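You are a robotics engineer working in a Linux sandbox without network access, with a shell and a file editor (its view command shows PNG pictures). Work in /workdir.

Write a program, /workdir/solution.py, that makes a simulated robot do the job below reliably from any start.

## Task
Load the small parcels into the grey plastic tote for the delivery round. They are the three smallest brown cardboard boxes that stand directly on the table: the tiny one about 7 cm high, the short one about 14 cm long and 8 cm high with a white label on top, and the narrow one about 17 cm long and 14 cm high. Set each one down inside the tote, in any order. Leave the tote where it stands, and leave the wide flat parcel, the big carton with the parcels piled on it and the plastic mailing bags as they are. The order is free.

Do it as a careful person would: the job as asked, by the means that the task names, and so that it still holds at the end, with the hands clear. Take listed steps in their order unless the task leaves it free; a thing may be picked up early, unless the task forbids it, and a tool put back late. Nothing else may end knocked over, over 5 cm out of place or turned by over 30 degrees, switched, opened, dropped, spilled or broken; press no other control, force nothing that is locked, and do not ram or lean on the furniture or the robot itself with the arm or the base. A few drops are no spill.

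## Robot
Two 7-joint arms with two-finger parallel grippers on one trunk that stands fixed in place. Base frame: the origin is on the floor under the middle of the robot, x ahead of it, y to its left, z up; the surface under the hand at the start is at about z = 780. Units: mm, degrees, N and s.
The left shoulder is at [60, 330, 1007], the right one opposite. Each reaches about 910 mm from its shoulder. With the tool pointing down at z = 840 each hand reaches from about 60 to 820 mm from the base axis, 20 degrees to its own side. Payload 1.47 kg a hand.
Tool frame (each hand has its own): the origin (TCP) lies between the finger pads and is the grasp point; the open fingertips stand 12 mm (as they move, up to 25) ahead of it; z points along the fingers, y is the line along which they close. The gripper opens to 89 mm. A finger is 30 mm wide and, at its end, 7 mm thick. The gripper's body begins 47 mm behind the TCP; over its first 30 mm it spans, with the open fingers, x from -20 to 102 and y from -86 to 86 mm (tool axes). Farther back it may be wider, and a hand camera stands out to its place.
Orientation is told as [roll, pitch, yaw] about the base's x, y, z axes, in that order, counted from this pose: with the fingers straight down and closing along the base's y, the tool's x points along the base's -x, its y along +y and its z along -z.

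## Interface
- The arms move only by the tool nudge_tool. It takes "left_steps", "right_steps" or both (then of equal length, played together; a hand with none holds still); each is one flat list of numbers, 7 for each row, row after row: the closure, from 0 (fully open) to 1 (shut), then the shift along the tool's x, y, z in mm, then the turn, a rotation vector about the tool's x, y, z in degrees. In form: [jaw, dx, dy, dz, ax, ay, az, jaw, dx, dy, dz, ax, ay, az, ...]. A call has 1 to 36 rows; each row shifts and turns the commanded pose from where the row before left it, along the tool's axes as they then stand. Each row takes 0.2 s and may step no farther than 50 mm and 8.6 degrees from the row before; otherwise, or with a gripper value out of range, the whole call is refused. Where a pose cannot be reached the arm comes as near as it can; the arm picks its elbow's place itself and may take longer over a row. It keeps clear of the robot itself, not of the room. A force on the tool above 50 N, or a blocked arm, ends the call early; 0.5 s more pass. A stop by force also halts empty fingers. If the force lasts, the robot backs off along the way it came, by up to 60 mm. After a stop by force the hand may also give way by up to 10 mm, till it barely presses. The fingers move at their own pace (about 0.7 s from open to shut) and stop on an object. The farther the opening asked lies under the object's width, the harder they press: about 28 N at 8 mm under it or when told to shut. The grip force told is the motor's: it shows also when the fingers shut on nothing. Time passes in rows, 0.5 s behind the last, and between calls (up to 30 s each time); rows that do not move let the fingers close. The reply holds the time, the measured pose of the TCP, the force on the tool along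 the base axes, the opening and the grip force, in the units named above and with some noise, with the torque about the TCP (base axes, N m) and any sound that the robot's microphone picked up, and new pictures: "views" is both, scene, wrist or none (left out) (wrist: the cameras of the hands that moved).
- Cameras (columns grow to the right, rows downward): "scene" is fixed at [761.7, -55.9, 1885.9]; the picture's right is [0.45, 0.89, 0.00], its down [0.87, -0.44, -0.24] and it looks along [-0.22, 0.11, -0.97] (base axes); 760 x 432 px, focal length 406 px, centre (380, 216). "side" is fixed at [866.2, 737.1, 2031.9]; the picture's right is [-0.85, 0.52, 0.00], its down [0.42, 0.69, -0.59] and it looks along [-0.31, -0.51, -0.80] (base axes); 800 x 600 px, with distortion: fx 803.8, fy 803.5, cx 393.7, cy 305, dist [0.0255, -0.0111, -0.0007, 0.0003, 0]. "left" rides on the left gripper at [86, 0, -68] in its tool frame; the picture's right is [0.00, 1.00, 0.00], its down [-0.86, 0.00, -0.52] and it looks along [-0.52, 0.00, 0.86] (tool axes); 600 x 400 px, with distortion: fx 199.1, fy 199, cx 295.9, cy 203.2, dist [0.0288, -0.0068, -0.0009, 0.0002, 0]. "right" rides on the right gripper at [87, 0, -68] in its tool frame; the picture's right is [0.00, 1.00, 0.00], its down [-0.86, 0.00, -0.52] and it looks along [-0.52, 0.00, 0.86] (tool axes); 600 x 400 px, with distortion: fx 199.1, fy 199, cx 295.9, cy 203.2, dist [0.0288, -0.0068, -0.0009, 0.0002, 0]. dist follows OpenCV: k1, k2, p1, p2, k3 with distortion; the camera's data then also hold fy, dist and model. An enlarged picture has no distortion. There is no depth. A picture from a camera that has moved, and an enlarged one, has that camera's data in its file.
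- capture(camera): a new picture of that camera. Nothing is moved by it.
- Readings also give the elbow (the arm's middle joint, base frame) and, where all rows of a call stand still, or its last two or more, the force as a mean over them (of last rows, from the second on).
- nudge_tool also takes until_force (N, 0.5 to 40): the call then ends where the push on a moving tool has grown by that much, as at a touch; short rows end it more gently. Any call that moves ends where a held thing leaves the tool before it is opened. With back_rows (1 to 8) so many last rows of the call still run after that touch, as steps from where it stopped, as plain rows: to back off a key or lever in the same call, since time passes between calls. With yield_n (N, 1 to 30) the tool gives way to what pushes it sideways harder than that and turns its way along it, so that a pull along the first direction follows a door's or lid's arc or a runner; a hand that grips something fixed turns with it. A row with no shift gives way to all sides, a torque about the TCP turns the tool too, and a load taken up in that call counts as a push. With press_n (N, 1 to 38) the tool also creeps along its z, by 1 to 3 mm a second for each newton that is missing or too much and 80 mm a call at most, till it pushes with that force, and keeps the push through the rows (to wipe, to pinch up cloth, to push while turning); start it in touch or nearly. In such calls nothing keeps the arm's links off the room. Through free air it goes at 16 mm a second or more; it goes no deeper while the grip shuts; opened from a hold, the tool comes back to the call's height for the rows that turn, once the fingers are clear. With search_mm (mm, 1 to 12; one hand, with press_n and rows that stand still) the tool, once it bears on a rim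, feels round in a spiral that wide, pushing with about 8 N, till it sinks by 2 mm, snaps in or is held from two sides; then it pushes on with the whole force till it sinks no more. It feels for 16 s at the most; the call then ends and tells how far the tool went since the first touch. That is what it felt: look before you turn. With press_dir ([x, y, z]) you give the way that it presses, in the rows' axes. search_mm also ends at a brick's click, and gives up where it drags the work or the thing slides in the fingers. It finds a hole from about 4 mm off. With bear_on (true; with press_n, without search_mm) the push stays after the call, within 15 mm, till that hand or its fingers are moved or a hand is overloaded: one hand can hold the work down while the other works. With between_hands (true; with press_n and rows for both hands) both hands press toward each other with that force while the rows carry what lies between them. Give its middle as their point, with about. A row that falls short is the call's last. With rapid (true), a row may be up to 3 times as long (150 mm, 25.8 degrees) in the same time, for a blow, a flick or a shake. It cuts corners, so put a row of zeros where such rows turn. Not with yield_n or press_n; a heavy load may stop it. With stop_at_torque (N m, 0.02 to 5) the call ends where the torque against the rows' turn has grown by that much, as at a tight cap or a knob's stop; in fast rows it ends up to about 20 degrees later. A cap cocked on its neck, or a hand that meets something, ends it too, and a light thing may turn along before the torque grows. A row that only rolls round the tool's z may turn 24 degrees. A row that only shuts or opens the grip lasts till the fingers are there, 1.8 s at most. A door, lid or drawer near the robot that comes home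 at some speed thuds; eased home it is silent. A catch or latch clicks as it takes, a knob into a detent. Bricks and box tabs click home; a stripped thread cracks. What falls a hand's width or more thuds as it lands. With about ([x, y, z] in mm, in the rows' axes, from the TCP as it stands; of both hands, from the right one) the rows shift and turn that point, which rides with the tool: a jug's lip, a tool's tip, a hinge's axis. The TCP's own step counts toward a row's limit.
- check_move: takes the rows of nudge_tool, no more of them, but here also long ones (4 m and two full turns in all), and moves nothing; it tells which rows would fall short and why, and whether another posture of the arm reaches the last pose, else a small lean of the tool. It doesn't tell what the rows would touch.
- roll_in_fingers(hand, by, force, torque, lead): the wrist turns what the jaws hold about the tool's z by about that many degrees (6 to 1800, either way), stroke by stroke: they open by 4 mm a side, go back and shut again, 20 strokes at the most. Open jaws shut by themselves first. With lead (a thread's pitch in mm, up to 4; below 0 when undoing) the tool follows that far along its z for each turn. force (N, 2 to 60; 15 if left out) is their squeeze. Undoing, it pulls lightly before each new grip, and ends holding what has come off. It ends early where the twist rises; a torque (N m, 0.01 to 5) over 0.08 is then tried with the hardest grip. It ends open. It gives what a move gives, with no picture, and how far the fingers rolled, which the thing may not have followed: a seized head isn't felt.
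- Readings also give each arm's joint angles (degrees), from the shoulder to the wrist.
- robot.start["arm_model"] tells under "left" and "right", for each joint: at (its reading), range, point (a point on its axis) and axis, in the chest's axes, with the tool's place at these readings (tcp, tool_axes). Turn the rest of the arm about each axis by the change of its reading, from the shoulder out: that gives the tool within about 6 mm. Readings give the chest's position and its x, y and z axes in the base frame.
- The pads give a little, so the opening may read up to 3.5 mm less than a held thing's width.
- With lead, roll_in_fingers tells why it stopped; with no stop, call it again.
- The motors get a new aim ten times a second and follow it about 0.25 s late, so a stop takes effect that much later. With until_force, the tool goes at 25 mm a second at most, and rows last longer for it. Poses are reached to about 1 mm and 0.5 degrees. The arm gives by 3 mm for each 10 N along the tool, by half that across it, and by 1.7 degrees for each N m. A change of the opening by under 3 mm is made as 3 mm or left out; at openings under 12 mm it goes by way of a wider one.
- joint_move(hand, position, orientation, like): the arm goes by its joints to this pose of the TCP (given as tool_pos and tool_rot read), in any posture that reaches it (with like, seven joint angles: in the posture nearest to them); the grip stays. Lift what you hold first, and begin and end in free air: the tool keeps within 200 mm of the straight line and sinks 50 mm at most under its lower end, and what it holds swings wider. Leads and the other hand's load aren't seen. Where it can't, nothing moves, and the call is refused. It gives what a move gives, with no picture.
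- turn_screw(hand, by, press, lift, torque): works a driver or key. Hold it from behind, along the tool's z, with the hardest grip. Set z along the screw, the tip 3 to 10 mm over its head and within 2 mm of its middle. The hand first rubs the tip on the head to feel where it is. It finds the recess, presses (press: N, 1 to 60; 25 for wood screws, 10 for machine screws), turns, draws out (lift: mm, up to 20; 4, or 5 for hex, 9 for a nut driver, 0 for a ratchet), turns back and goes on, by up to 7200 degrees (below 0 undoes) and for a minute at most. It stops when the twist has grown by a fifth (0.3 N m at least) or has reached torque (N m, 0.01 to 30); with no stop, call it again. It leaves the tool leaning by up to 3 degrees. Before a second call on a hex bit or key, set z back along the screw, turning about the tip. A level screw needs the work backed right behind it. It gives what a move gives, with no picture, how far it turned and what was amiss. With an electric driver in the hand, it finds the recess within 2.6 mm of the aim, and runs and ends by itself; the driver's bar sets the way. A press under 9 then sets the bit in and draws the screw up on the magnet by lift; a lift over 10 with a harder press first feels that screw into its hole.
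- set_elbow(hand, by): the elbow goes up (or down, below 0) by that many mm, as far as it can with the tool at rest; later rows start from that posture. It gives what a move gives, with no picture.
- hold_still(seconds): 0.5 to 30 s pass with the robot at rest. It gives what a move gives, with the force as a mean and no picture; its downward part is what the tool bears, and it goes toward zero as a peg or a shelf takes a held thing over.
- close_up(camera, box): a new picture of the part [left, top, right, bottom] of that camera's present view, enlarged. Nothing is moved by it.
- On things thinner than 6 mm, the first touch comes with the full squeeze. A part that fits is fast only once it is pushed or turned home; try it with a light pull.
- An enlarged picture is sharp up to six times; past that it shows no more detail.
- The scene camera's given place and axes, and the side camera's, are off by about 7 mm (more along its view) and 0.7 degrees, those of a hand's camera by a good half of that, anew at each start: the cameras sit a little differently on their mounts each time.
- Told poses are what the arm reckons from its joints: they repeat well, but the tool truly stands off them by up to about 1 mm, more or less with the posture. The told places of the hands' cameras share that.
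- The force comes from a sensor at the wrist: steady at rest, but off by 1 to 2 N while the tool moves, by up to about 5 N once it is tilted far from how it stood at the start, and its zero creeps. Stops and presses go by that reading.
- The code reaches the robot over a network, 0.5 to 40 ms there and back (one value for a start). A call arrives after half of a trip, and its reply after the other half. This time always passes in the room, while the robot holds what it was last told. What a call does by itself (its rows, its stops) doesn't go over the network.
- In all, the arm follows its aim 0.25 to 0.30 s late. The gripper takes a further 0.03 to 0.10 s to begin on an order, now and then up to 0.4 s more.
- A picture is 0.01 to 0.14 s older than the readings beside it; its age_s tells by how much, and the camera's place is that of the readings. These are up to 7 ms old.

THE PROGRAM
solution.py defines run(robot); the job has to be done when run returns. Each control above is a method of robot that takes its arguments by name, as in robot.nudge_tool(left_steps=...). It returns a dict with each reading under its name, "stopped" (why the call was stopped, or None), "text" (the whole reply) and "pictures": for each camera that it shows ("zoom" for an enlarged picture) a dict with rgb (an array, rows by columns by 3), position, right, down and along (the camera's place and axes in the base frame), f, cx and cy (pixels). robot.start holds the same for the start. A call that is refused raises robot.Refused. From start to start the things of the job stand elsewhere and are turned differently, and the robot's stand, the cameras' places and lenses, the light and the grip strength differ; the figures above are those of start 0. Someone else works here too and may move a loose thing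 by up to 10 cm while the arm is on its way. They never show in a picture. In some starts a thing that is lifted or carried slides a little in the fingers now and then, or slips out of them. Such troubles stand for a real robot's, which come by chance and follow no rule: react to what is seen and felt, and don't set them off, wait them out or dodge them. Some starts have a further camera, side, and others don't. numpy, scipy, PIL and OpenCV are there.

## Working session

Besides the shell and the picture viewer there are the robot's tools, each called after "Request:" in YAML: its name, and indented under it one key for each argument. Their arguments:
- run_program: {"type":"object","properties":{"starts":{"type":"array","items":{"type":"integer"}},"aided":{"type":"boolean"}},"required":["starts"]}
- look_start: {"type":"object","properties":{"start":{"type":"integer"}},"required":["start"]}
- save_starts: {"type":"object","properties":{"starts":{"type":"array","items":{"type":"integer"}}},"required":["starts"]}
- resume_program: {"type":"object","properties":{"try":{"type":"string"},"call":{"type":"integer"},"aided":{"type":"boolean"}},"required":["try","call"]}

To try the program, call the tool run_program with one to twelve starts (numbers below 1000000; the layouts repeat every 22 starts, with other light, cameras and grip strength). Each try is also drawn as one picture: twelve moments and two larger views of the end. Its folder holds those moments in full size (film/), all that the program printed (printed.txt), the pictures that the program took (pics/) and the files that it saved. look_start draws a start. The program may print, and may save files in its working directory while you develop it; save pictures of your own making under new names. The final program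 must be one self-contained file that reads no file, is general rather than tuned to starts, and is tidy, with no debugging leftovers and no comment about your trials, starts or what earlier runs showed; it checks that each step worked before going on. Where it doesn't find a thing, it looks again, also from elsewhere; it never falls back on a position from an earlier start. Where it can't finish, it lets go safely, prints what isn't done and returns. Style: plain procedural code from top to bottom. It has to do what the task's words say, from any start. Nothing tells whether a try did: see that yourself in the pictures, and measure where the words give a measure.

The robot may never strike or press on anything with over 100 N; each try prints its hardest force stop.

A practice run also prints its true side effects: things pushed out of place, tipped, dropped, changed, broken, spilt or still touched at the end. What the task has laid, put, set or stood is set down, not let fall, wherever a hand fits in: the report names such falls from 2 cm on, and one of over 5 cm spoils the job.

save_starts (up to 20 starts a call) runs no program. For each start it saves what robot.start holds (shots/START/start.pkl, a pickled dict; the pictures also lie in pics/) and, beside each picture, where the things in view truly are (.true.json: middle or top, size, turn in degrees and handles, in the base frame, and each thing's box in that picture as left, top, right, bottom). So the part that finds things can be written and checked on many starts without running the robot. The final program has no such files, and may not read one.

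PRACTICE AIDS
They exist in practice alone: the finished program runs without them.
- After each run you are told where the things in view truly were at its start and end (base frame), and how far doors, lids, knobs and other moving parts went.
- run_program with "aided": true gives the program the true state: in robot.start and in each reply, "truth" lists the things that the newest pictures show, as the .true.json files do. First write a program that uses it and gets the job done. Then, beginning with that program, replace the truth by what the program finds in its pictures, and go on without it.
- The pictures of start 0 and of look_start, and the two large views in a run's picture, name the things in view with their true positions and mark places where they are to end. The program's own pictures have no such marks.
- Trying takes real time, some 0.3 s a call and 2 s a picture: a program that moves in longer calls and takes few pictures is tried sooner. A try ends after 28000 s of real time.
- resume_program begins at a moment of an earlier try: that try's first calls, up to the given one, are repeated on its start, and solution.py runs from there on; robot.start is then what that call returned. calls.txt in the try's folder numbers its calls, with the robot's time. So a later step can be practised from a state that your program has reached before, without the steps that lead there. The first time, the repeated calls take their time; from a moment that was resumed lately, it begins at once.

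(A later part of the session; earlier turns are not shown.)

```bash
cd /workdir && cat src/e_move*.py src/f_look*.py
```

```text
# ---------------------------------------------------------------- motion

def tool_frame(reading, hand):
    angles = Rotation.from_euler("xyz", reading[hand + "_tool_rot"], degrees=True)
    return np.array(reading[hand + "_tool_pos"], float), angles.as_matrix() @ np.diag([-1.0, 1.0, -1.0])


def present_pose(reading, hand):
    position, axes = tool_frame(reading, hand)
    heading = np.degrees(np.arctan2(axes[0, 1], -axes[1, 1]))
    return np.append(position, [heading, np.degrees(np.arcsin(axes[2, 0]))])


def reachable_axes(hand, pose):
    """The pose's axes, leaned away from the shoulder as little as it takes to be within reach."""
    axes = tool_axes(pose)
    hinge = np.append(turn_xy(np.array([0.0, -1.0]), bearing(hand, pose)), 0)
    leaned = Rotation.from_rotvec(np.arange(0, 40, 0.5)[:, None] * hinge, degrees=True).as_matrix() @ axes
    over = stretch(hand, pose[:3], leaned[:, :, 2])
    return leaned[np.argmin(np.maximum(over, 8))]


def path_rows(reading, hand, poses, jaw, step):
    """Rows that lead through the poses without turning the last joint through its end stop."""
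    position, axes = tool_frame(reading, hand)
    here = present_pose(reading, hand)
    joint = reading[hand + "_joint angles"][6] * (1 if hand == "left" else -1)
    here[3] = bearing(hand, here) + joint + wrap(twist(hand, here) - joint)
    rows = []
    for pose in poses:
        there = np.array(pose, float)
        there[3] = bearing(hand, there) + twist(hand, there)
        count = int(np.ceil(max(np.linalg.norm((there - here)[:3]) / step, np.linalg.norm((there - here)[3:]) / 8, 1)))
        for between in np.linspace(here, there, count + 1)[1:]:
            goal = reachable_axes(hand, between)
            turn = Rotation.from_matrix(axes.T @ goal).as_rotvec(degrees=True)
            parts = int(np.linalg.norm(turn) // 8.5) + 1
            for part in range(parts):
                rows.append([jaw, *(axes.T @ (between[:3] - position) / parts), *(turn / parts)])
                axes = axes @ Rotation.from_rotvec(turn / parts, degrees=True).as_matrix()
            position = between[:3]
        here = there
    return rows


def shift_rows(state, hand, shifts):
    """Rows that shift a hand by these base-frame steps without turning it."""
    return [[state["jaw"][hand], *shift, 0, 0, 0] for shift in shifts @ tool_frame(state["reading"], hand)[1]]


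def play(state, rows, **options):
    """Run each hand's rows, in as many calls as it takes; False if a call was stopped."""
    for i in range(0, max(map(len, rows.values())), 36):
        steps = {hand + "_steps": np.ravel(rows[hand][i:i + 36]).astype(float).tolist() for hand in rows}
        state["reading"] = state["robot"].nudge_tool(**steps, **options)
        if state["reading"]["stopped"]:
            return False
    return True


def move(state, hand, *poses, step=45.0, **options):
    rows = path_rows(state["reading"], hand, poses, state["jaw"][hand], step)
    return play(state, {hand: rows + shift_rows(state, hand, np.zeros((3, 3)))}, **options)


def set_jaws(state, hand, opening):
    jaw = float(np.clip(1 - opening / FULL_OPENING, 0, 1))
    if jaw != state["jaw"][hand]:
        state["jaw"][hand] = jaw
        play(state, {hand: shift_rows(state, hand, np.zeros((3, 3)))})


def raise_elbow(state, hand):
    """Keep the forearm off the tote: the elbow sinks while the hand turns."""
    state["reading"] = state["robot"].set_elbow(hand=hand, by=400)


def at_height(pose, z):
    return np.array([pose[0], pose[1], z, pose[3], pose[4]], float)


def drawn_in(hand, pose):
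    """The pose pulled toward the shoulder, to where the hand has room to turn."""
    out = pose[:2] - SHOULDER[hand][:2]
    return np.append(SHOULDER[hand][:2] + out * min(1.0, TURN_RADIUS / np.linalg.norm(out)), pose[2:])


def travel(state, hand, pose, height=TRAVEL_Z, **options):
    """Go to a pose by way of the free air above everything on the table."""
    here = present_pose(state["reading"], hand)
    up, over = at_height(here, max(height, here[2])), at_height(pose, max(height, pose[2]))
    way = [up, drawn_in(hand, up), drawn_in(hand, over), over, np.array(pose, float)]
    return move(state, hand, *[b for a, b in zip([here] + way, way) if np.abs(b - a).max() > 0.1], **options)


def park(state, hand):
    """Move a hand out of the way and unwind its shoulder, which creeps round from move to move."""
    if np.linalg.norm(present_pose(state["reading"], hand)[:3] - PARK[hand][:3]) > 20:
        travel(state, hand, PARK[hand])
    robot, reading = state["robot"], state["reading"]
    if np.abs(np.subtract(reading[hand + "_joint angles"], PARK_JOINTS[hand])).max() > 35:
        with contextlib.suppress(robot.Refused):
            state["reading"] = robot.joint_move(hand=hand, position=list(reading[hand + "_tool_pos"]),
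                                                orientation=list(reading[hand + "_tool_rot"]), like=PARK_JOINTS[hand])


def make_room_for(state, hand):
    park(state, "left" if hand == "right" else "right")


# ---------------------------------------------------------------- looking

def photograph(state, camera):
    return view_from(state["robot"].capture(camera=camera)["pictures"][camera])


def hand_photograph(state, hand):
    reading = state["reading"]
    return dict(photograph(state, hand), tool=tool_frame(reading, hand), opening=reading[hand + "_width"])


def hand_view(state, hand, view):
    """A hand's picture with its camera's place corrected, the hand itself masked and the materials told apart."""
    error, table = state["cameras"][hand]
    view["position"] = view["position"] + view["tool"][1] @ error
    hide_hand(view, view["opening"])
    return view | materials(view["rgb"], table)


def look(state, hand):
    return hand_view(state, hand, hand_photograph(state, hand))


def look_from(state, hand, poses):
    """Views from these poses; a hand's first ones also calibrate its camera."""
    make_room_for(state, hand)
    set_jaws(state, hand, FULL_OPENING)
    views = []
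    for pose in poses:
        travel(state, hand, pose)
        views.append(hand_photograph(state, hand))
    if hand not in state["cameras"]:
        state["cameras"][hand] = mount_error(views), table_tones(views[0])
    return [hand_view(state, hand, view) for view in views]


def calibrate_scene(state, view, tote):
    """Note the shift that makes the scene camera agree with the hands' cameras about the tote."""
    table = table_tones(view)
    seen, score = search([view | materials(view["rgb"], table)], "tote", TOTE_SIZE, {}, around(tote, 40))
    if score > FOUND:
        state["cameras"]["scene"] = np.append(tote[:2] - seen[:2], 0), table


def scene_views(state):
    if "scene" not in state["cameras"]:
        return []
    shift, table = state["cameras"]["scene"]
    view = photograph(state, "scene")
    return [dict(view, position=view["position"] + shift) | materials(view["rgb"], table)]


def find_parcel(state, views, name, world, enough):
    """Look for a parcel where it is likeliest first, then anywhere and lying on any of its faces; its box, or None."""
    size = PARCELS[name]
    sizes = [(*sorted(size[:k] + size[k + 1:], reverse=True), size[k]) for k in (2, 1, 0)]
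    searches = [(TABLE_AREA, sizes), (around(world["tote"], 190), sizes)]
    if name in state["loaded"]:
        searches.insert(0, (around(world["tote"], 190), [state["loaded"][name]]))
    elif name not in state["slipped"]:
        searches.insert(0, (TABLE_AREA, sizes[:1]))
    best = (None, enough)
    for area, shapes in searches:
        box, score = max((search(views, name, shape, world, area) for shape in shapes), key=lambda fit: fit[1])
        # In the tote the light is poor, but there is nothing to mistake for a parcel.
        if score > FOUND or score > FAINT and in_tote(box, world["tote"]):
            return box
        best = max(best, (box, score), key=lambda fit: fit[1])
    return best[0]


def find_things(state, views, enough):
    """Everything that the views show, the large things first so that the small ones are not mistaken for them."""
    world = {}
    for name, size in (("tote", TOTE_SIZE), ("flat", FLAT_SIZE), ("carton", CARTON_SIZE)):
        box, score = search(views, name, size, world, TABLE_AREA)
        if score < (enough if name == "tote" else 0.8 * enough):
            return {}
        world[name] = box
    for name in sorted(PARCELS, key=lambda name: (name in state["loaded"], PARCELS[name]), reverse=True):
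        box = find_parcel(state, views, name, world, enough)
        if box is not None:
            world[name] = box
    return world


def survey(state):
    """Find everything afresh, with further views if a parcel is missing."""
    views = look_from(state, "left", LOOKOUTS["left"])
    park(state, "left")
    scene = photograph(state, "scene")
    views += look_from(state, "right", LOOKOUTS["right"])
    world = find_things(state, views, FOUND)
    if not set(PARCELS) <= set(world):
        world = find_things(state, views[-2:] + look_from(state, "right", FURTHER_LOOKOUTS), FAINT) or world
    if world and "scene" not in state["cameras"]:
        calibrate_scene(state, scene, world["tote"])
    return world


def confirm(state, world, name, hand, enough):
    """Look for a parcel from just above it; where it stands, or None if it is not about where it was."""
    box = world[name]
    seen, score = search([look(state, hand)], name, box[4:], others(world, name), around(box, 110))
    return aligned(seen, box) if score > enough and displacement(seen, box) < 20 else None


def tote_has_moved(state, world, hand, held):
    """Check the tote from above the place where a held parcel is to go; if it has moved, so has its load."""
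    before = world["tote"]
    views = [look(state, hand)] + scene_views(state)
    tote, score = search(views, "tote", TOTE_SIZE, {"held": held}, around(before, 125), before[3] + np.array([-30, 35]))
    if score < FOUND or displacement(tote, before) < 20:
        return False
    world["tote"] = tote = aligned(tote, before)
    for name in state["loaded"].keys() & world.keys():
        world[name][:2] = tote[:2] + turn_xy(world[name][:2] - before[:2], tote[3] - before[3])
        world[name][3] += tote[3] - before[3]
    return True
```

```bash
cd /workdir && cat src/g_work*.py src/h_job*.py
```

```text
# ---------------------------------------------------------------- handling

def holding(state, hand):
    return state["reading"][hand + "_gripper_force"] > GRIP_FORCE / 3


def feel_to(state, hand, pose, step=10.0):
    """Move slowly and stop at a light touch; False if there was one."""
    return move(state, hand, pose, step=step, until_force=6)


def withdraw(state, hand):
    """Rise straight up, gently at first."""
    here = present_pose(state["reading"], hand)
    if here[2] < TRAVEL_Z - 50:
        move(state, hand, at_height(here, here[2] + 50), step=15)
        move(state, hand, drawn_back(here, TRAVEL_Z))


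def drawn_back(pose, z):
    """The pose at this height, shifted to the side that the hand leans to, where it has most room."""
    return at_height(pose, z) - [*turn_xy(np.array([0.7 * pose[4], 0]), pose[3]), 0, 0, 0]


def hover(state, hand, pose, z):
    """Come to this height above a pose with the elbow up; False if something was in the way."""
    travel(state, hand, drawn_back(pose, max(z, TRAVEL_Z - 60)))
    raise_elbow(state, hand)
    return feel_to(state, hand, drawn_back(pose, z))


def aim_at(state, world, name, hand, grip):
    """Come down over a parcel, looking twice on the way; where it stands, or None if it is not as expected."""
    top = world[name][2] + world[name][6]
    if not hover(state, hand, grasp_pose(world[name], grip), top + 130):
        return None
    seen = confirm(state, world, name, hand, FOUND)
    if seen is None or not feel_to(state, hand, at_height(grasp_pose(seen, grip), top + 32)):
        return None
    close, score = track([look(state, hand)], name, world | {name: seen})
    if score < FAINT:
        return None
    # From so near, the ends of the parcel are out of sight: only its sides count.
    close[:2] += turn_xy(turn_xy(seen[:2] - close[:2], -close[3]) * [1, 0], close[3])
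    return close if displacement(close, seen) < 8 else None


def straddle(state, hand, box, grip):
    """Bring the open fingers down either side of a parcel, trying a little to each side if one lands on it."""
    for shift in (0, 2.5, -2.5):
        pose = grasp_pose(box, grip)
        pose[:2] += turn_xy(np.array([0, shift]), box[3])
        feel_to(state, hand, at_height(pose, box[2] + box[6] + 32))
        if feel_to(state, hand, pose, step=4):
            return True
        move(state, hand, at_height(pose, box[2] + box[6] + 32), step=15)
    return False


def squeeze(state, hand, width):
    """Close bit by bit until the grip is firm, so that a soft parcel is not crushed."""
    for under in (3, 6, 9):
        set_jaws(state, hand, width - under)
        if state["reading"][hand + "_gripper_force"] > GRIP_FORCE:
            return abs(state["reading"][hand + "_width"] - width) < 6
    return False


def carrying_height(box, grip):
    return grasp_pose(box, grip)[2] + TOTE_SIZE[2] + RIM_CLEARANCE


def lift(state, hand, box, grip, shift=(0.0, 0.0)):
    """Raise the held parcel well clear of the rim, shifting it sideways as it starts to rise; False if that failed."""
    clear = present_pose(state["reading"], hand) + [*shift, np.hypot(*shift) / 2, 0, 0]
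    return move(state, hand, clear, at_height(clear, carrying_height(box, grip)), step=30) and holding(state, hand)


def carry(state, hand, tote, box, grip):
    """Bring the lifted parcel over this place; False if that failed."""
    goal, here = at_height(grasp_pose(box, grip), carrying_height(box, grip)), present_pose(state["reading"], hand)
    way = [goal]
    if in_tote(here, tote) != in_tote(goal, tote):
        # Cross the rim on the side where there is table below, half turned.
        outside = goal if in_tote(here, tote) else here
        gate = (here + goal) / 2
        gate[:2] = tote[0] + 200, np.clip(outside[1], tote[1] - 170, tote[1] + 170)
        gate[3] = bearing(hand, gate) + (twist(hand, here) + twist(hand, goal)) / 2
        way.insert(0, gate)
    return move(state, hand, *way, step=35) and holding(state, hand)


def set_down(state, hand, box, grip):
    """Lower the held parcel until it bears; False if it met something too high to be the floor, or was lost."""
    goal = grasp_pose(box, grip)
    raise_elbow(state, hand)
    if feel_to(state, hand, at_height(goal, goal[2] + 45), step=20):
        move(state, hand, at_height(goal, goal[2] - 10), step=2.5, until_force=5)
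    if holding(state, hand) and 15 < present_pose(state["reading"], hand)[2] - goal[2] < 70:
        # It has slid or turned in the fingers and bears on an edge: a firmer push sets it flat.
        move(state, hand, goal, step=2.5, until_force=10)
    return holding(state, hand) and present_pose(state["reading"], hand)[2] < goal[2] + 55


def deliver(state, world, waiting, plan):
    """Set the held parcel down in the tote, following the tote if it has been moved; where it now stands, or None."""
    name, hand, grip = plan["name"], plan["hand"], plan["grip"]
    for _ in range(3):
        if plan["cost"] > TOO_TIGHT or not carry(state, hand, world["tote"], plan["spot"], grip):
            return None
        held = plan["spot"] + np.eye(7)[2] * (present_pose(state["reading"], hand) - grasp_pose(plan["spot"], grip))[2]
        if not tote_has_moved(state, world, hand, held):
            if set_down(state, hand, plan["spot"], grip):
                return plan["spot"]
            state["snags"].append(plan["spot"])
            return None
        plan = best_move(world | {name: held}, waiting, state["snags"], name, [(0.0, hand, grip)])
    return None


def lower_until_it_bears(state, hand):
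    feel_to(state, hand, at_height(present_pose(state["reading"], hand), TABLE_Z + 40))


def put_back(state, hand, tote, box, grip):
    """Return a parcel that is still held to where it stood."""
    for _ in range(2):
        done = lift(state, hand, box, grip) and carry(state, hand, tote, box, grip) and set_down(state, hand, box, grip)
        if done or not holding(state, hand):
            return
    lower_until_it_bears(state, hand)


def load(state, world, waiting, plan):
    """Carry out one move; False if anything went otherwise than planned, so that a fresh survey is due."""
    name, hand, grip = plan["name"], plan["hand"], plan["grip"]
    make_room_for(state, hand)
    set_jaws(state, hand, opening_for(world[name]))
    box, spot, dropped = aim_at(state, world, name, hand, grip), None, False
    if box is not None and straddle(state, hand, box, grip) and squeeze(state, hand, box[5]):
        shift = clearing_shift(others(world, name), hand, box, grip)
        if lift(state, hand, box, grip, shift):
            spot = deliver(state, world, waiting, plan)
        if spot is None and holding(state, hand):
            put_back(state, hand, world["tote"], box + np.pad(shift, (0, 5)), grip)
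        dropped = not holding(state, hand)
    if dropped:
        state["slipped"].add(name)
    elif spot is None:
        state["misses"][name] += 1
    set_jaws(state, hand, opening_for(world[name]))
    withdraw(state, hand)
    if spot is None:
        return False
    state["slipped"].discard(name)
    state["loaded"][name] = tuple(spot[4:])
    world[name], score = track([look(state, hand)], name, world | {name: spot})
    return score > FOUND


# ---------------------------------------------------------------- freeing a parcel that cannot be gripped

def drag(state, world, name, hand, path):
    """Press on a parcel's top with the shut fingertips and slide it along."""
    make_room_for(state, hand)
    start = path[0]
    if hover(state, hand, start, start[2] + 110) and confirm(state, world, name, hand, FAINT) is not None:
        set_jaws(state, hand, 0)
        feel_to(state, hand, at_height(start, start[2] + 45))
        touched = not feel_to(state, hand, at_height(start, start[2] - 12), step=3)
        if touched and present_pose(state["reading"], hand)[2] < start[2] + 35:
            shifts = np.concatenate([np.zeros((5, 3)), np.tile((path[-1] - start)[:3] / 25, (25, 1))])
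            down = -tool_frame(state["reading"], hand)[1][2]
            play(state, {hand: shift_rows(state, hand, shifts)}, press_n=PRESS_FORCE, press_dir=down.tolist())
    withdraw(state, hand)
    set_jaws(state, hand, FULL_OPENING)


def stand_up(state, paths):
    """Pinch a lying parcel between the fingertips of both hands and roll it over its far bottom edge."""
    park(state, "right")
    ready = True
    for hand, path in paths.items():
        set_jaws(state, hand, 0)
        ready = ready and hover(state, hand, path[0], path[0][2] + 130) and feel_to(state, hand, path[0])
    if ready:
        apart = (paths["left"][0] - paths["right"][0])[:3]
        apart *= 5 / np.linalg.norm(apart)
        shifts = np.concatenate([np.zeros((10, 3)), np.diff(paths["left"][:, :3], axis=0), np.zeros((3, 3))])
        play(state, {hand: shift_rows(state, hand, shifts) for hand in paths}, press_n=PRESS_FORCE, between_hands=True)
        play(state, {hand: shift_rows(state, hand, np.tile(side * apart, (4, 1))) for hand, side in zip(paths, (1, -1))})
    for hand in paths:
        withdraw(state, hand)
        park(state, hand)
        set_jaws(state, hand, FULL_OPENING)


def free(state, world, name, limit):
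    """Stand a parcel up, or else slide it to where there is more room; False if there is no way to do either
    at a cost under the limit."""
    cost, paths = best_roll(world, name) if is_too_wide(world[name]) else (np.inf, None)
    if cost < TOO_TIGHT / 4:
        stand_up(state, paths)
        return True
    cost, hand, path = best_drag(world, name)
    if cost < limit:
        drag(state, world, name, hand, path)
    return cost < limit


# ---------------------------------------------------------------- the job

def take_turn(state, world):
    """Do the next thing that brings the job on: "loaded" if all went to plan, "unsure" if a fresh survey is due,
    None if there is nothing to do."""
    waiting = [name for name in PARCELS if name in world and (name in state["slipped"] or not is_loaded(world, name))]
    costs = grip_costs(world, waiting)
    for name in waiting:
        limit = TOO_TIGHT if state["misses"][name] >= 2 else min(costs[name], TOO_TIGHT)
        if limit > TIGHT and state["shifts"][name] < 5 and free(state, world, name, limit):
            state["shifts"][name] += 1
            state["misses"][name] = 0
            return "unsure"
    movable = [name for name in waiting if costs[name] < TOO_TIGHT and state["misses"][name] < 4]
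    if not movable:
        return None
    return "loaded" if load(state, world, movable, best_move(world, movable, state["snags"])) else "unsure"


def let_go(state, hand):
    """Lower whatever a hand holds until it bears, and leave it there."""
    if holding(state, hand):
        lower_until_it_bears(state, hand)
        set_jaws(state, hand, FULL_OPENING)
    withdraw(state, hand)


def run(robot):
    state = {"robot": robot, "reading": robot.start, "jaw": {"left": 0.0, "right": 0.0}, "cameras": {}, "loaded": {},
             "slipped": set(), "snags": [], "misses": collections.Counter(), "shifts": collections.Counter()}
    world, outcome, idle = {}, None, 0
    try:
        for _ in range(ROUNDS):
            if outcome != "loaded":
                world = survey(state)
            surveyed, outcome = outcome != "loaded", take_turn(state, world)
            idle = 0 if outcome else idle + surveyed
            if idle == 2 or idle and not state["slipped"] and all(is_loaded(world, name) for name in PARCELS):
                break
        for hand in PARK:
            park(state, hand)
    except robot.Refused as refusal:
        print("Stopping, as a call was refused:", refusal)
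        for hand in PARK:
            with contextlib.suppress(robot.Refused):
                let_go(state, hand)
    undone = [name for name in PARCELS if not is_loaded(world, name) or name in state["slipped"]]
    for name in undone:
        trouble = "fell into the tote and was not set down again" if is_loaded(world, name) else "is not seen in the tote"
        print(f"Not done: the {name} parcel {trouble}.")
    if not undone:
        print("All three parcels are set down in the tote.")
```

```bash
cd /workdir && cat t12.py && python t12.py; diff bak/src_1650/d_plan.py src/d_plan.py; diff bak/src_1650/g_work.py src/g_work.py
```

```text
from t5 import *
for s in range(22):
    w=s!=17 and world(s)
    if not w: continue
    moving=list(S.PARCELS); out=f'{s:2d} '
    while moving:
        mv=S.best_move(w,moving,[]); n=mv['name']; rest=S.others(w,n); sh=S.clearing_shift(rest,mv['hand'],w[n],mv['grip'])
        g=lambda b,W:S.fixed_gap(W,S.parcel_balls(b))
        b2=w[n]+[*sh,0,0,0,0,0]; C={k:w[k] for k in('tote','carton')}
        out+=f"| {n} {w[n][:2].round()}{sh.round()} over {g(w[n],C):.0f}>{g(b2,C):.0f} all {g(w[n],rest):.0f}>{g(b2,rest):.0f} " if sh.any() else f"| {n} - {g(w[n],C):.0f} "
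        w[n]=mv['spot']; moving.remove(n)
    print(out)
 0 | tiny [ 822. -148.][-47.  17.] over 14>64 all 14>10 | short [658. -91.][15.  0.] over 28>43 all 28>43 | narrow [683. 187.][ 13. -74.] over 198>134 all 198>134 
 2 | tiny [ 822. -198.][-50.  87.] over 14>93 all 14>93 | short [467. -72.][94. 34.] over 60>93 all 60>83 | narrow [614. 140.][  9. -49.] over 284>235 all 284>235 
 3 | tiny [822. -98.][-28.  10.] over 14>44 all 14>44 | short [647. -25.][15.  0.] over 16>31 all 16>31 | narrow [584. 130.][ 38. -32.] over 71>39 all 71>39 
 4 | short - 75 | tiny [ 776. -130.][-14.   5.] over 37>48 all 23>26 | narrow [527. 175.][ 77. -64.] over 77>36 all 77>36 
 5 | short [655. -49.][15.  0.] over 23>38 all 23>38 | tiny [822. -98.][-28.  10.] over 14>44 all 14>44 | narrow [598. 156.][ 38. -65.] over 71>42 all 71>42 
 6 | short [ 753. -143.][ 3. 15.] over 75>74 all 33>35 | tiny [ 620. -178.][38. 32.] over 18>57 all 18>57 | narrow [600. 107.][ 23. -19.] over 77>63 all 77>63 
 7 | tiny [ 822. -148.][-38.  32.] over 14>62 all 14>29 | short - 100 | narrow [513.  79.][ 70. -26.] over 44>62 all 44>62 
 8 | short - 56 | tiny [ 620. -234.][17. 98.] over 43>57 all 32>57 | narrow - 65 
 9 | short - 45 | tiny [ 822. -148.][-38.  32.] over 14>62 all 14>62 | narrow [564. 125.][ 57. -48.] over 83>62 all 83>62 
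10 | tiny [ 711. -181.][-5. 30.] over 98>102 all 13>37 | narrow [660. 137.][  8. -13.] over 180>174 all 23>12 | short - 104 
11 | tiny - 75 | short - 121 | narrow [504. 121.][ 94. -34.] over 72>52 all 72>52 
12 | tiny [ 815. -231.][-77.  64.] over 54>70 all 34>36 | short - 91 | narrow - 108 
13 | short - 40 | tiny [ 822. -148.][-38.  32.] over 14>62 all 14>62 | narrow [818. 212.][-50. -87.] over 123>128 all 123>128 
14 | tiny [ 822. -198.][-15.   0.] over 14>29 all 14>24 | short - 110 | narrow - 161 
15 | tiny - 61 | short - 69 | narrow [598. 190.][ 50. -87.] over 191>105 all 191>105 
16 | short [ 673. -222.][13. 74.] over 86>96 all 33>29 | tiny [ 822. -198.][-77.  64.] over 14>109 all 14>88 | narrow - 94 
18 | short - 49 | tiny [ 712. -229.][-13.  74.] over 48>77 all 22>77 | narrow - 76 
19 | tiny [ 822. -198.][-25.  43.] over 14>53 all 14>16 | short - 141 | narrow [508. 121.][ 77. -64.] over 66>108 all 66>108 
20 | short - 42 | tiny [822. -98.][-28.  10.] over 14>44 all 14>44 | narrow [655. 176.][ 13. -74.] over 153>116 all 153>116 
21 | tiny - 82 | short - 50 | narrow [501. 114.][ 77. -64.] over 123>82 all 123>82 
99,107d98
< def clearing_shift(world, hand, box, grip):
<     """The sideways shift that keeps a rising parcel from catching on the tote's lip or on the pile on the carton."""
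<     shifts = np.array([turn_xy(np.array([distance, 0.0]), angle) for distance in (0, 15, 30) for angle in range(0, 360, 20)])
<     boxes = box + np.pad(shifts, ((0, 0), (0, 5)))
<     balls = np.concatenate([hand_balls(hand, grasp_pose(boxes, grip), box[5]), parcel_balls(boxes)], -2)
<     overhung = fixed_gap({name: world[name] for name in ("tote", "carton")}, parcel_balls(boxes))
<     return shifts[np.argmin(crowding(overhung - 18) + crowding(fixed_gap(world, balls)) + np.linalg.norm(shifts, axis=1) / 20)]
< 
< 
125a117,129
> 
> 
> def clearing_shift(world, hand, box, grip):
>     """The sideways shift that brings a rising parcel in from the table's edge and keeps it from catching on the
>     tote's lip or on the pile on the carton."""
>     distances = np.array([0, 15, 30, 50, 75, 100])
>     shifts = turn_xy(np.outer(distances, [1.0, 0.0]), np.arange(0, 360, 20)[:, None])
>     boxes = box + np.pad(shifts, ((0, 0), (0, 0), (0, 5)))
>     balls = np.concatenate([hand_balls(hand, grasp_pose(boxes, grip), box[5]), parcel_balls(boxes)], -2)
>     costs = np.cumsum(crowding(fixed_gap(world, balls) + 6), axis=1) + distances / 20
>     costs += crowding(fixed_gap({name: world[name] for name in ("tote", "carton")}, parcel_balls(boxes)) - 18)
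>     costs += [[max(off_middle(world, moved) - 130, 0) / 10 for moved in row] for row in boxes]
>     return shifts[np.unravel_index(costs.argmin(), costs.shape)]
71,76c71,78
< def draw_clear(state, hand, box, shift):
<     """Lift the held parcel off the table and shift it sideways; the place below it after that."""
<     if shift.any():
<         here = present_pose(state["reading"], hand)
<         move(state, hand, here + [0, 0, 10, 0, 0], here + [*shift, 10, 0, 0], step=10)
<     return box + [*shift, 0, 0, 0, 0, 0]
---
> def carrying_height(box, grip):
>     return grasp_pose(box, grip)[2] + TOTE_SIZE[2] + RIM_CLEARANCE
> 
> 
> def lift(state, hand, box, grip, shift=(0.0, 0.0)):
>     """Raise the held parcel well clear of the rim, shifting it sideways as it starts to rise; False if that failed."""
>     clear = present_pose(state["reading"], hand) + [*shift, np.hypot(*shift) / 2, 0, 0]
>     return move(state, hand, clear, at_height(clear, carrying_height(box, grip)), step=30) and holding(state, hand)
80,83c82,84
<     """Lift the held parcel well clear of the rim and bring it over this place; False if that failed."""
<     goal, here = grasp_pose(box, grip), present_pose(state["reading"], hand)
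<     height = goal[2] + TOTE_SIZE[2] + RIM_CLEARANCE
<     way = [at_height(goal, height)]
---
>     """Bring the lifted parcel over this place; False if that failed."""
>     goal, here = at_height(grasp_pose(box, grip), carrying_height(box, grip)), present_pose(state["reading"], hand)
>     way = [goal]
87c88,89
<         gate = np.array([tote[0] + 200, np.clip(outside[1], tote[1] - 170, tote[1] + 170), height, 0, (here[4] + goal[4]) / 2])
---
>         gate = (here + goal) / 2
>         gate[:2] = tote[0] + 200, np.clip(outside[1], tote[1] - 170, tote[1] + 170)
90,91c92
<     lifted = move(state, hand, at_height(here, height), step=30)
<     return lifted and move(state, hand, *way, step=35) and holding(state, hand)
---
>     return move(state, hand, *way, step=35) and holding(state, hand)
121a123,126
> def lower_until_it_bears(state, hand):
>     feel_to(state, hand, at_height(present_pose(state["reading"], hand), TABLE_Z + 40))
> 
> 
125c130,131
<         if not holding(state, hand) or carry(state, hand, tote, box, grip) and set_down(state, hand, box, grip):
---
>         done = lift(state, hand, box, grip) and carry(state, hand, tote, box, grip) and set_down(state, hand, box, grip)
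>         if done or not holding(state, hand):
127c133
<     feel_to(state, hand, at_height(present_pose(state["reading"], hand), TABLE_Z + 40))
---
>     lower_until_it_bears(state, hand)
137,140c143,147
<         box = draw_clear(state, hand, box, clearing_shift(others(world, name), hand, box, grip))
<         spot = deliver(state, world, waiting, plan)
<         if spot is None:
<             put_back(state, hand, world["tote"], box, grip)
---
>         shift = clearing_shift(others(world, name), hand, box, grip)
>         if lift(state, hand, box, grip, shift):
>             spot = deliver(state, world, waiting, plan)
>         if spot is None and holding(state, hand):
>             put_back(state, hand, world["tote"], box + np.pad(shift, (0, 5)), grip)
```

```bash
cd /workdir && cat src/c1_see.py src/c2_find.py src/y_dev.py
```

```text
# ---------------------------------------------------------------- pictures

def project(view, points):
    """Pixels and depths of base-frame points."""
    local = (points - view["position"]) @ view["axes"].T
    return view["centre"] + view["focal"] * local[..., :2] / np.maximum(local[..., 2:], 1), local[..., 2]


def sample(image, pixels):
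    """Values of an image at pixels of any shape; zero outside it."""
    rows = pixels.reshape(len(pixels), -1, 2).astype(np.float32)
    return cv2.remap(image, rows, None, cv2.INTER_LINEAR).reshape(pixels.shape[:-1] + image.shape[2:])


def blur(image, sigma):
    return cv2.GaussianBlur(image, (0, 0), sigma)


def tones(rgb):
    """Log brightness and two log colour ratios."""
    red, green, blue = np.moveaxis(np.log(rgb + 3), -1, 0)
    return np.dstack([green, red - green, green - blue])


def edge_field(rgb):
    """Thin edges as vectors at twice their normal's angle, with a length that saturates at 1."""
    smooth = tones(blur(rgb, 1.0) + 4) * np.float32([1, 3, 2])
    dy, dx = np.gradient(smooth, axis=(0, 1))
    field = np.dstack([(dx * dx - dy * dy).sum(-1), (2 * dx * dy).sum(-1)])
    power = np.linalg.norm(field, axis=-1) + 1e-9
    ridge = (power / cv2.dilate(power, np.ones((3, 3)))) ** 3
    return field * (ridge / (power + EDGE_CONTRAST ** 2))[..., None]


def materials(rgb, table):
    """How much each pixel looks like a parcel (cardboard or label) and like grey plastic, given the table's tones."""
    light, red, yellow = np.moveaxis(tones(blur(rgb, 1.2)) - table, -1, 0)
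    card = np.minimum((red - 0.3 * yellow - 0.03) / 0.015, (yellow - red + 0.15) / 0.05)
    neutral = np.minimum((-0.1 - yellow) / 0.05, (0.1 - np.abs(red + 0.11)) / 0.03)
    label, plastic = np.minimum(neutral, light / 0.15), np.minimum(neutral, 0.5 + (light - blur(light, 8)) / 0.2)
    maps = {"parcel": np.maximum(card, label), "card": card, "plastic": plastic}
    maps = {name: np.float32(np.clip(image, -1, 1)) for name, image in maps.items()}
    slopes = {name + " slope": 3 * np.dstack(np.gradient(blur(image, 2.4))[::-1]) for name, image in maps.items()}
    return maps | slopes


def table_tones(view):
    """The commonest tones among the pixels that show the middle of the table."""
    points = np.dstack(np.meshgrid(np.arange(520, 950, 6), np.arange(-500, 250, 6), [TABLE_Z]))
    pixels, depth = project(view, points)
    shown = sample(tones(blur(view["rgb"], 1.2)), pixels)[in_view(view, pixels, depth)]
    shown = shown[(shown[:, 2] > 0.07) & (shown[:, 2] > 1.1 * shown[:, 1] - 0.03)]
    alike = np.linalg.norm(shown[::10, None, 1:] - shown[:, 1:], axis=-1) < 0.03
    return np.median(shown[alike[alike.sum(1).argmax()]], axis=0)


def view_from(picture):
    """An undistorted picture with its camera and its edges, thin and widened."""
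    focal, centre = np.array([picture["f"], picture.get("fy", picture["f"])]), np.array([picture["cx"], picture["cy"]])
    lens = np.array([[focal[0], 0, centre[0]], [0, focal[1], centre[1]], [0, 0, 1]])
    rgb = np.asarray(picture["rgb"], np.float32)
    distortion = np.array(picture.get("dist", np.zeros(5)), float)
    warp, _ = cv2.initUndistortRectifyMap(lens, distortion, None, lens, rgb.shape[1::-1], cv2.CV_32FC2)
    rgb = cv2.remap(rgb, warp, None, cv2.INTER_LINEAR, borderMode=cv2.BORDER_REPLICATE)
    clear = sample(np.pad(np.full(np.subtract(rgb.shape[:2], 8), 5000, np.float32), 4), warp)
    thin = edge_field(rgb)
    wide = 4 * blur(thin, 2.5)
    wide /= np.maximum(np.linalg.norm(wide, axis=-1, keepdims=True), 1)
    return {"position": np.array(picture["position"], float), "focal": focal, "centre": centre, "rgb": rgb,
            "axes": np.array([picture["right"], picture["down"], picture["along"]], float),
            "thin": 1.2 * blur(thin, 0.8), "wide": wide, "clear": clear}


def edge_match(view, lines, width, material=None, sides=None):
    """For each piece of these polylines: how well an edge lies on it, with the material on its inner side,
    and the length of it that is seen."""
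    pixels, depth = project(view, lines)
    middle, depth = (pixels[..., 1:, :] + pixels[..., :-1, :]) / 2, np.minimum(depth[..., 1:], depth[..., :-1])
    du, dv = np.moveaxis(np.diff(pixels, axis=-2), -1, 0)
    square = du * du + dv * dv + 1e-9
    field = sample(view[width], middle)
    match = (field[..., 0] * (dv * dv - du * du) - 2 * field[..., 1] * du * dv) / square
    if material:
        slope, inward = sample(view[material + " slope"], middle), middle.mean((1, 2), keepdims=True) - middle
        side = sides[:, None] * np.sign(inward[..., 0] * dv - inward[..., 1] * du)
        match = match + 0.5 * side * (slope[..., 0] * dv - slope[..., 1] * du) / np.sqrt(square)
    return match, np.sqrt(square) * depth / view["focal"][0] * in_view(view, middle, depth)


def in_view(view, pixels, depth):
    return (depth > 20) & (depth < sample(view["clear"], pixels) + 5)


def polylines(segments, pieces):
    segments = np.array(segments, float)
    return np.linspace(segments[:, 0], segments[:, 1], pieces + 1, axis=1)


def climb(score, starts, unit, steps):
    """Raise a score by moving each start along the rows of unit, in ever finer steps."""
    moves = np.array(list(itertools.product((0, -1, 1), repeat=len(unit)))) @ unit
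    for step in steps:
        for _ in range(6):
            tried = starts[:, None] + step * moves
            scores = score(tried.reshape(-1, tried.shape[-1])).reshape(tried.shape[:2])
            starts = tried[np.arange(len(tried)), scores.argmax(1)]
            if not scores.argmax(1).any():
                break
    return starts, scores.max(1)


def mount_error(views):
    """How far the hand's camera sits from its told place (tool axes), judged by the wide open fingers."""
    y = FULL_OPENING / 2
    outline = np.array([[(-14, y, -25), (-14, y, -7)], [(-14, y, -7), (-14, y, 11)], [(-13, y, 11.5), (12, y, 11.5)],
                        [(14, y + 2.5, 12), (14, y + 7, 12)], [(14, y + 8, 10), (14, y + 8, -2)],
                        [(14, y + 10, -6), (14, y + 10, -24)]])
    lines = polylines(np.concatenate([outline, outline * [1, -1, 1]]), 8)

    def score(errors, width):
        total = 0
        for view in views:
            match, weight = edge_match(view, (lines - errors[:, None, None]) @ view["tool"][1].T + view["tool"][0], width)
            total = total + (match * weight).sum((1, 2))
        return total

    grid = np.array(list(itertools.product(range(-12, 13, 2), repeat=3)), float)
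    errors = grid[np.argsort(-score(grid, "wide"))[:8]]
    errors, _ = climb(lambda e: score(e, "wide"), errors, np.eye(3), (1.5, 0.7))
    errors, scores = climb(lambda e: score(e, "thin"), errors, np.eye(3), (0.5, 0.25, 0.1))
    return errors[scores.argmax()]


# ---------------------------------------------------------------- finding boxes

def hide_hand(view, opening):
    """Mark the part of a hand's picture that its own palm and fingers cover."""
    half = opening / 2
    finger = np.array([(x, y, z) for x in (-16, 16) for y, z in ((half - 1, 15), (half + 10, 15), (half - 4, -45),
                                                                 (half + 38, -48))])
    palm = np.array([(x, y, z) for y in (-60, 60) for x, z in ((-30, -50), (39, -50), (39, -70), (-30, -70))])
    for part in (finger, finger * [1, -1, 1], palm):
        pixels, _ = project(view, view["tool"][0] + part @ view["tool"][1].T)
        cv2.fillConvexPoly(view["clear"], cv2.convexHull(np.round(pixels).astype(np.int32)), 0)


def solids(world):
    """The world as plain boxes: the tote as its four walls, the carton with its pile."""
    boxes = [bulk(name, box) for name, box in others(world, "tote").items()]
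    for axis, side in itertools.product((0, 1), (-1, 1) if "tote" in world else ()):
        wall = world["tote"].copy()
        wall[:2] += turn_xy(np.eye(2)[axis] * side * (wall[4 + axis] - TOTE_RIM) / 2, wall[3])
        wall[4 + axis] = TOTE_RIM
        boxes.append(wall)
    return boxes


def behind(view, world):
    """The view with everything hidden that lies behind these things."""
    height, width = view["clear"].shape
    pixels = np.dstack(np.meshgrid(np.arange(1, width, 3), np.arange(1, height, 3)))
    rays = (pixels - view["centre"]) / view["focal"] @ view["axes"][:2] + view["axes"][2]
    depth = np.full(rays.shape[:2], np.inf, np.float32)
    for box in solids(world):
        local = np.dstack([turn_xy(rays, -box[3]), rays[..., 2]]) + 1e-9
        middle = np.append(turn_xy(box[:2] - view["position"][:2], -box[3]), box[2] + box[6] / 2 - view["position"][2])
        reach = np.abs(box[4:] / 2 / local)
        enter, leave = (middle / local - reach).max(-1), (middle / local + reach).min(-1)
        depth = np.where((enter < leave) & (enter > 0), np.minimum(depth, enter), depth).astype(np.float32)
    depth = cv2.erode(cv2.resize(depth, (width, height), interpolation=cv2.INTER_NEAREST), np.ones((7, 7)))
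    return dict(view, clear=np.minimum(view["clear"], depth))


def material_of(name):
    return {"tote": "plastic", "carton": "card"}.get(name, "parcel")


def rectangle(u, v):
    corners = [(u, v, 1), (-u, v, 1), (-u, -v, 1), (u, -v, 1)]
    return list(zip(corners, corners[1:] + corners[:1]))


def shape_of(name, size):
    """A thing's edges and colour spots in box coordinates, each with the faces from which it can be seen
    and with a sign: 1 where the thing's material lies on or within it, -1 where it must not."""
    if name == "tote":
        edges = rectangle(*(1 - 3 / size[:2])) + rectangle(*(1 - 2 * TOTE_RIM / size[:2]))
        spots = polylines(rectangle(*(1 - (TOTE_RIM + 1) / size[:2])), 8)[:, 1:].reshape(-1, 3)
        return polylines(edges, 10), np.array([[0, 0, 1]]), np.repeat([1, -1], 4), spots, np.array([[0, 0, 1]]), 1
    shrink = 1 - 4 / size
    corners = list(itertools.product((-1, 1), repeat=3))
    edges = [(a, b) for a, b in itertools.combinations(corners, 2) if np.dot(a, b) == 1]
    faces = [np.add(a, b) // 2 for a, b in edges]
    if tuple(size) == PARCELS.get(name):
        marks = rectangle(*(LABEL_SIZE / size[:2] / shrink[:2])) if name == "short" else rectangle(0.9, 2 / size[1])[::2]
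        edges, faces = edges + marks, faces + [(0, 0, 1)] * len(marks)
    normals = np.repeat(np.array([(0, 0, 1), (1, 0, 0), (-1, 0, 0), (0, 1, 0), (0, -1, 0)]), 9, axis=0)
    spots = np.array([np.insert(pair, np.abs(normal).argmax(), normal.sum())
                      for normal in normals[::9] for pair in itertools.product((-0.75, 0.0, 0.75), repeat=2)])
    low = spots[:, 2] < 0
    beside = spots[low] + 0.3 * normals[low] - [0, 0, 0.25]
    signs = np.repeat([1, -1], [len(spots), len(beside)])
    spots, normals = np.concatenate([spots, beside]), np.concatenate([normals, normals[low]])
    lines, spots = [(points * shrink + [0, 0, 1]) / [1, 1, 2] for points in (polylines(edges, 6), spots)]
    return lines, np.array(faces), np.ones(len(lines)), spots, normals, signs


def likeness(views, name, shape, boxes, width):
    """How well each box agrees with the edges and the colours of the views; about 1 at best."""
    if len(boxes) > 2000:
        return np.concatenate([likeness(views, name, shape, part, width) for part in np.array_split(boxes, 2)])
    lines, line_faces, line_signs, spots, spot_faces, spot_signs = shape
    lines = box_points(boxes, lines.reshape(-1, 3)).reshape((-1,) + lines.shape)
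    spots = box_points(boxes, spots)
    edge, edge_weight, colour, colour_weight = 0, boxes[:, 4] * len(views) / 2, 0, 2 * len(views)
    for view in views:
        eye = view["position"] - boxes[:, :3] - boxes[:, 6:] * [0, 0, 0.5]
        eye = np.column_stack([turn_xy(eye, -boxes[:, 3]), eye[:, 2]])[:, None] / boxes[:, None, 4:] * 2
        match, weight = edge_match(view, lines, width, material_of(name), line_signs)
        weight *= ((eye * line_faces).max(-1) > 1.05)[..., None]
        edge, edge_weight = edge + (match * weight).sum((1, 2)), edge_weight + weight.sum((1, 2))
        pixels, depth = project(view, spots)
        weight = np.clip(((eye * spot_faces).sum(-1) - 1) / np.linalg.norm(eye, axis=-1) * 2, 0, 1)
        weight = weight * in_view(view, pixels, depth)
        match = sample(view[material_of(name)], pixels) * spot_signs
        colour, colour_weight = colour + (match * weight).sum(1), colour_weight + weight.sum(1)
    return edge / edge_weight + 0.3 * colour / colour_weight


def best_fit(views, name, world, boxes, spacing):
    """Settle the likeliest few of these boxes onto the edges near them; the best one and its likeness."""
    shape = shape_of(name, boxes[0, 4:])
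    unit = np.eye(7)[[0, 1, 3]] * [1, 1, 1, np.degrees(2 / boxes[0, 4]), 1, 1, 1]
    boxes = boxes[np.argsort(-likeness(views, name, shape, boxes, "wide"))]
    starts = []
    while len(boxes) and len(starts) < 8:
        starts.append(boxes[0])
        apart = np.abs(boxes[:, :2] - boxes[0, :2]).max(1) > 1.5 * spacing
        boxes = boxes[apart | (np.abs(wrap(boxes[:, 3] - boxes[0, 3], 180)) > 20)]
    boxes, _ = climb(lambda b: likeness(views, name, shape, b, "wide"), np.array(starts), unit, (spacing / 2, spacing / 4))
    boxes, scores = climb(lambda b: likeness(views, name, shape, b, "thin"), boxes, unit, (3, 1.2, 0.5, 0.2))
    if name != "tote":
        scores -= np.clip(-fixed_gap(world, parcel_balls(boxes)) - OVERLAP, 0, 20) / 40
    return boxes[scores.argmax()], scores.max()


def track(views, name, world):
    """The best fit of a known thing close to where it was last seen, and its likeness."""
    box = world[name]
    turn = np.degrees(2 / box[4])
    shifts = [(x, y, 0, a * turn, 0, 0, 0) for x, y, a in itertools.product(range(-12, 13, 3), repeat=3) if abs(a) < 7]
    rest = others(world, name)
    return best_fit([behind(view, rest) for view in views], name, rest, box + shifts, 3.0)


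def search(views, name, size, world, area, turns=(0, 180)):
    """The likeliest place in the area for a thing of this size that keeps clear of the known things."""
    views = [behind(view, world) for view in views]
    step = 6 + size[0] / 35
    places = np.array(list(itertools.product(*[np.arange(low, high, step) for low, high in area], [TABLE_Z])))
    room = np.full(len(places), np.inf)
    for other, box in world.items() if name != "tote" else ():
        gap = outline_distance(places, box, box[4:6])
        if other == "tote":
            inside = -outline_distance(places, box, TOTE_INSIDE)
            places[inside > 0, 2] += TOTE_FLOOR
            gap = np.maximum(gap, inside)
        room = np.minimum(room, gap)
    core = np.array([(u, v, w) for u, v in ((0, 0), (1, 0), (-1, 0), (0, 1), (0, -1)) for w in (0.1, 1)])
    core *= (0.35 * size[1], 0.35 * size[1], size[2])
    votes, seen = 0, 0
    for view in views:
        pixels, depth = project(view, places + core[:, None])
        visible = in_view(view, pixels, depth)
        votes = votes + (visible * sample(view[material_of(name)], pixels)).sum(0)
        seen = seen + visible.sum(0)
    places = places[(votes > (-0.4 if name == "tote" else 0.2) * seen) & (room > size[1] / 2 - 20)]
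    yaws = np.arange(*turns, np.degrees(2 * step / size[0]))
    boxes = np.array([[*place, yaw, *size] for place in places for yaw in yaws])
    return best_fit(views, name, world, boxes, step) if len(boxes) else (None, 0.0)


import pickle as _pk, time as _tm
_LOG = []
def _say(*a):
    with open('trace.txt', 'a') as f: print(*a, file=f)
def _r(b): return None if b is None else np.round(b, 1).tolist()
class _Proxy:
    def __init__(s, robot): s.r = robot; s.start = robot.start; s.Refused = robot.Refused; s.n = 0; s.last = robot.start
    def __getattr__(s, name):
        def call(**k):
            r = getattr(s.r, name)(**k); s.n += 1
            if name in ('capture', 'close_up'):
                pic = {a: b for a, b in list(r['pictures'].values())[0].items() if a != 'rgb'}
                _LOG.append({'cam': k['camera'], 'pic': pic, 'n': s.n, 'reading': {a: b for a, b in s.last.items() if a not in ('pictures', 'truth')}})
                _pk.dump(_LOG, open('log.pkl', 'wb')); _say(f'  #{s.n} pic {len(_LOG)} {k["camera"]}')
                return r
            s.last = r
            for hand in ('left', 'right'):
                if k.get('hand') == hand or hand + '_steps' in k:
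                    o = {a: b for a, b in k.items() if 'steps' not in a}
                    _say(f"  #{s.n} [{r['t']:.1f}] {hand} n={len(k.get(hand + '_steps', [])) // 7} {o} pose={_r(present_pose(r, hand))} w={r[hand+'_width']} g={r[hand+'_gripper_force']} F={r[hand+'_ft_force']} T={r[hand+'_ft_torque']} q={np.round(r[hand+'_joint angles']).astype(int).tolist()} stop={(r['stopped'] or '')[11:70]}")
            extra = [l for l in r["text"].split("\n") if l and not l.startswith(("t:", "left_", "right_", "chest", "stops so far", "stopped in", "left joints", "right joints"))]
            if extra and name != 'set_elbow': _say("     TEXT", extra)
            return r
        return call
def _spy(name, show):
    f = globals()[name]
    def g(*a, **k):
        t = _tm.process_time(); r = f(*a, **k); _say(name.upper(), show(a, r), f'{_tm.process_time() - t:.1f}s'); return r
    globals()[name] = g
_spy('search', lambda a, r: f'{a[1]} {len(a[0])}v {_r(r[0])} {r[1]:.2f}')
_spy('track', lambda a, r: f'{a[1]} {_r(r[0])} {r[1]:.2f}')
_spy('survey', lambda a, r: f"{ {n: np.round(b).astype(int).tolist() for n, b in r.items()} } cams { {n: _r(c[0]) for n, c in a[0]['cameras'].items()} }")
_spy('best_move', lambda a, r: f"{r['name']} {r['hand']} {_r(r['grip'])} {_r(r['spot'])} {r['cost']:.1f} 0")
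for _n in ('aim_at', 'deliver'): _spy(_n, lambda a, r: _r(r))
for _n in ('straddle', 'squeeze', 'set_down', 'tote_has_moved', 'load'): _spy(_n, lambda a, r: r)
_spy('free', lambda a, r: f'{a[2]} {_r(a[1][a[2]])} {r}')
_spy('drag', lambda a, r: f'{a[3]} {_r(a[4][0])} -> {_r(a[4][-1][:2])}')
_spy('stand_up', lambda a, r: {h: (_r(p[0]), _r(p[-1][:3])) for h, p in a[1].items()})
_run = run
def run(robot): _run(_Proxy(robot))
```

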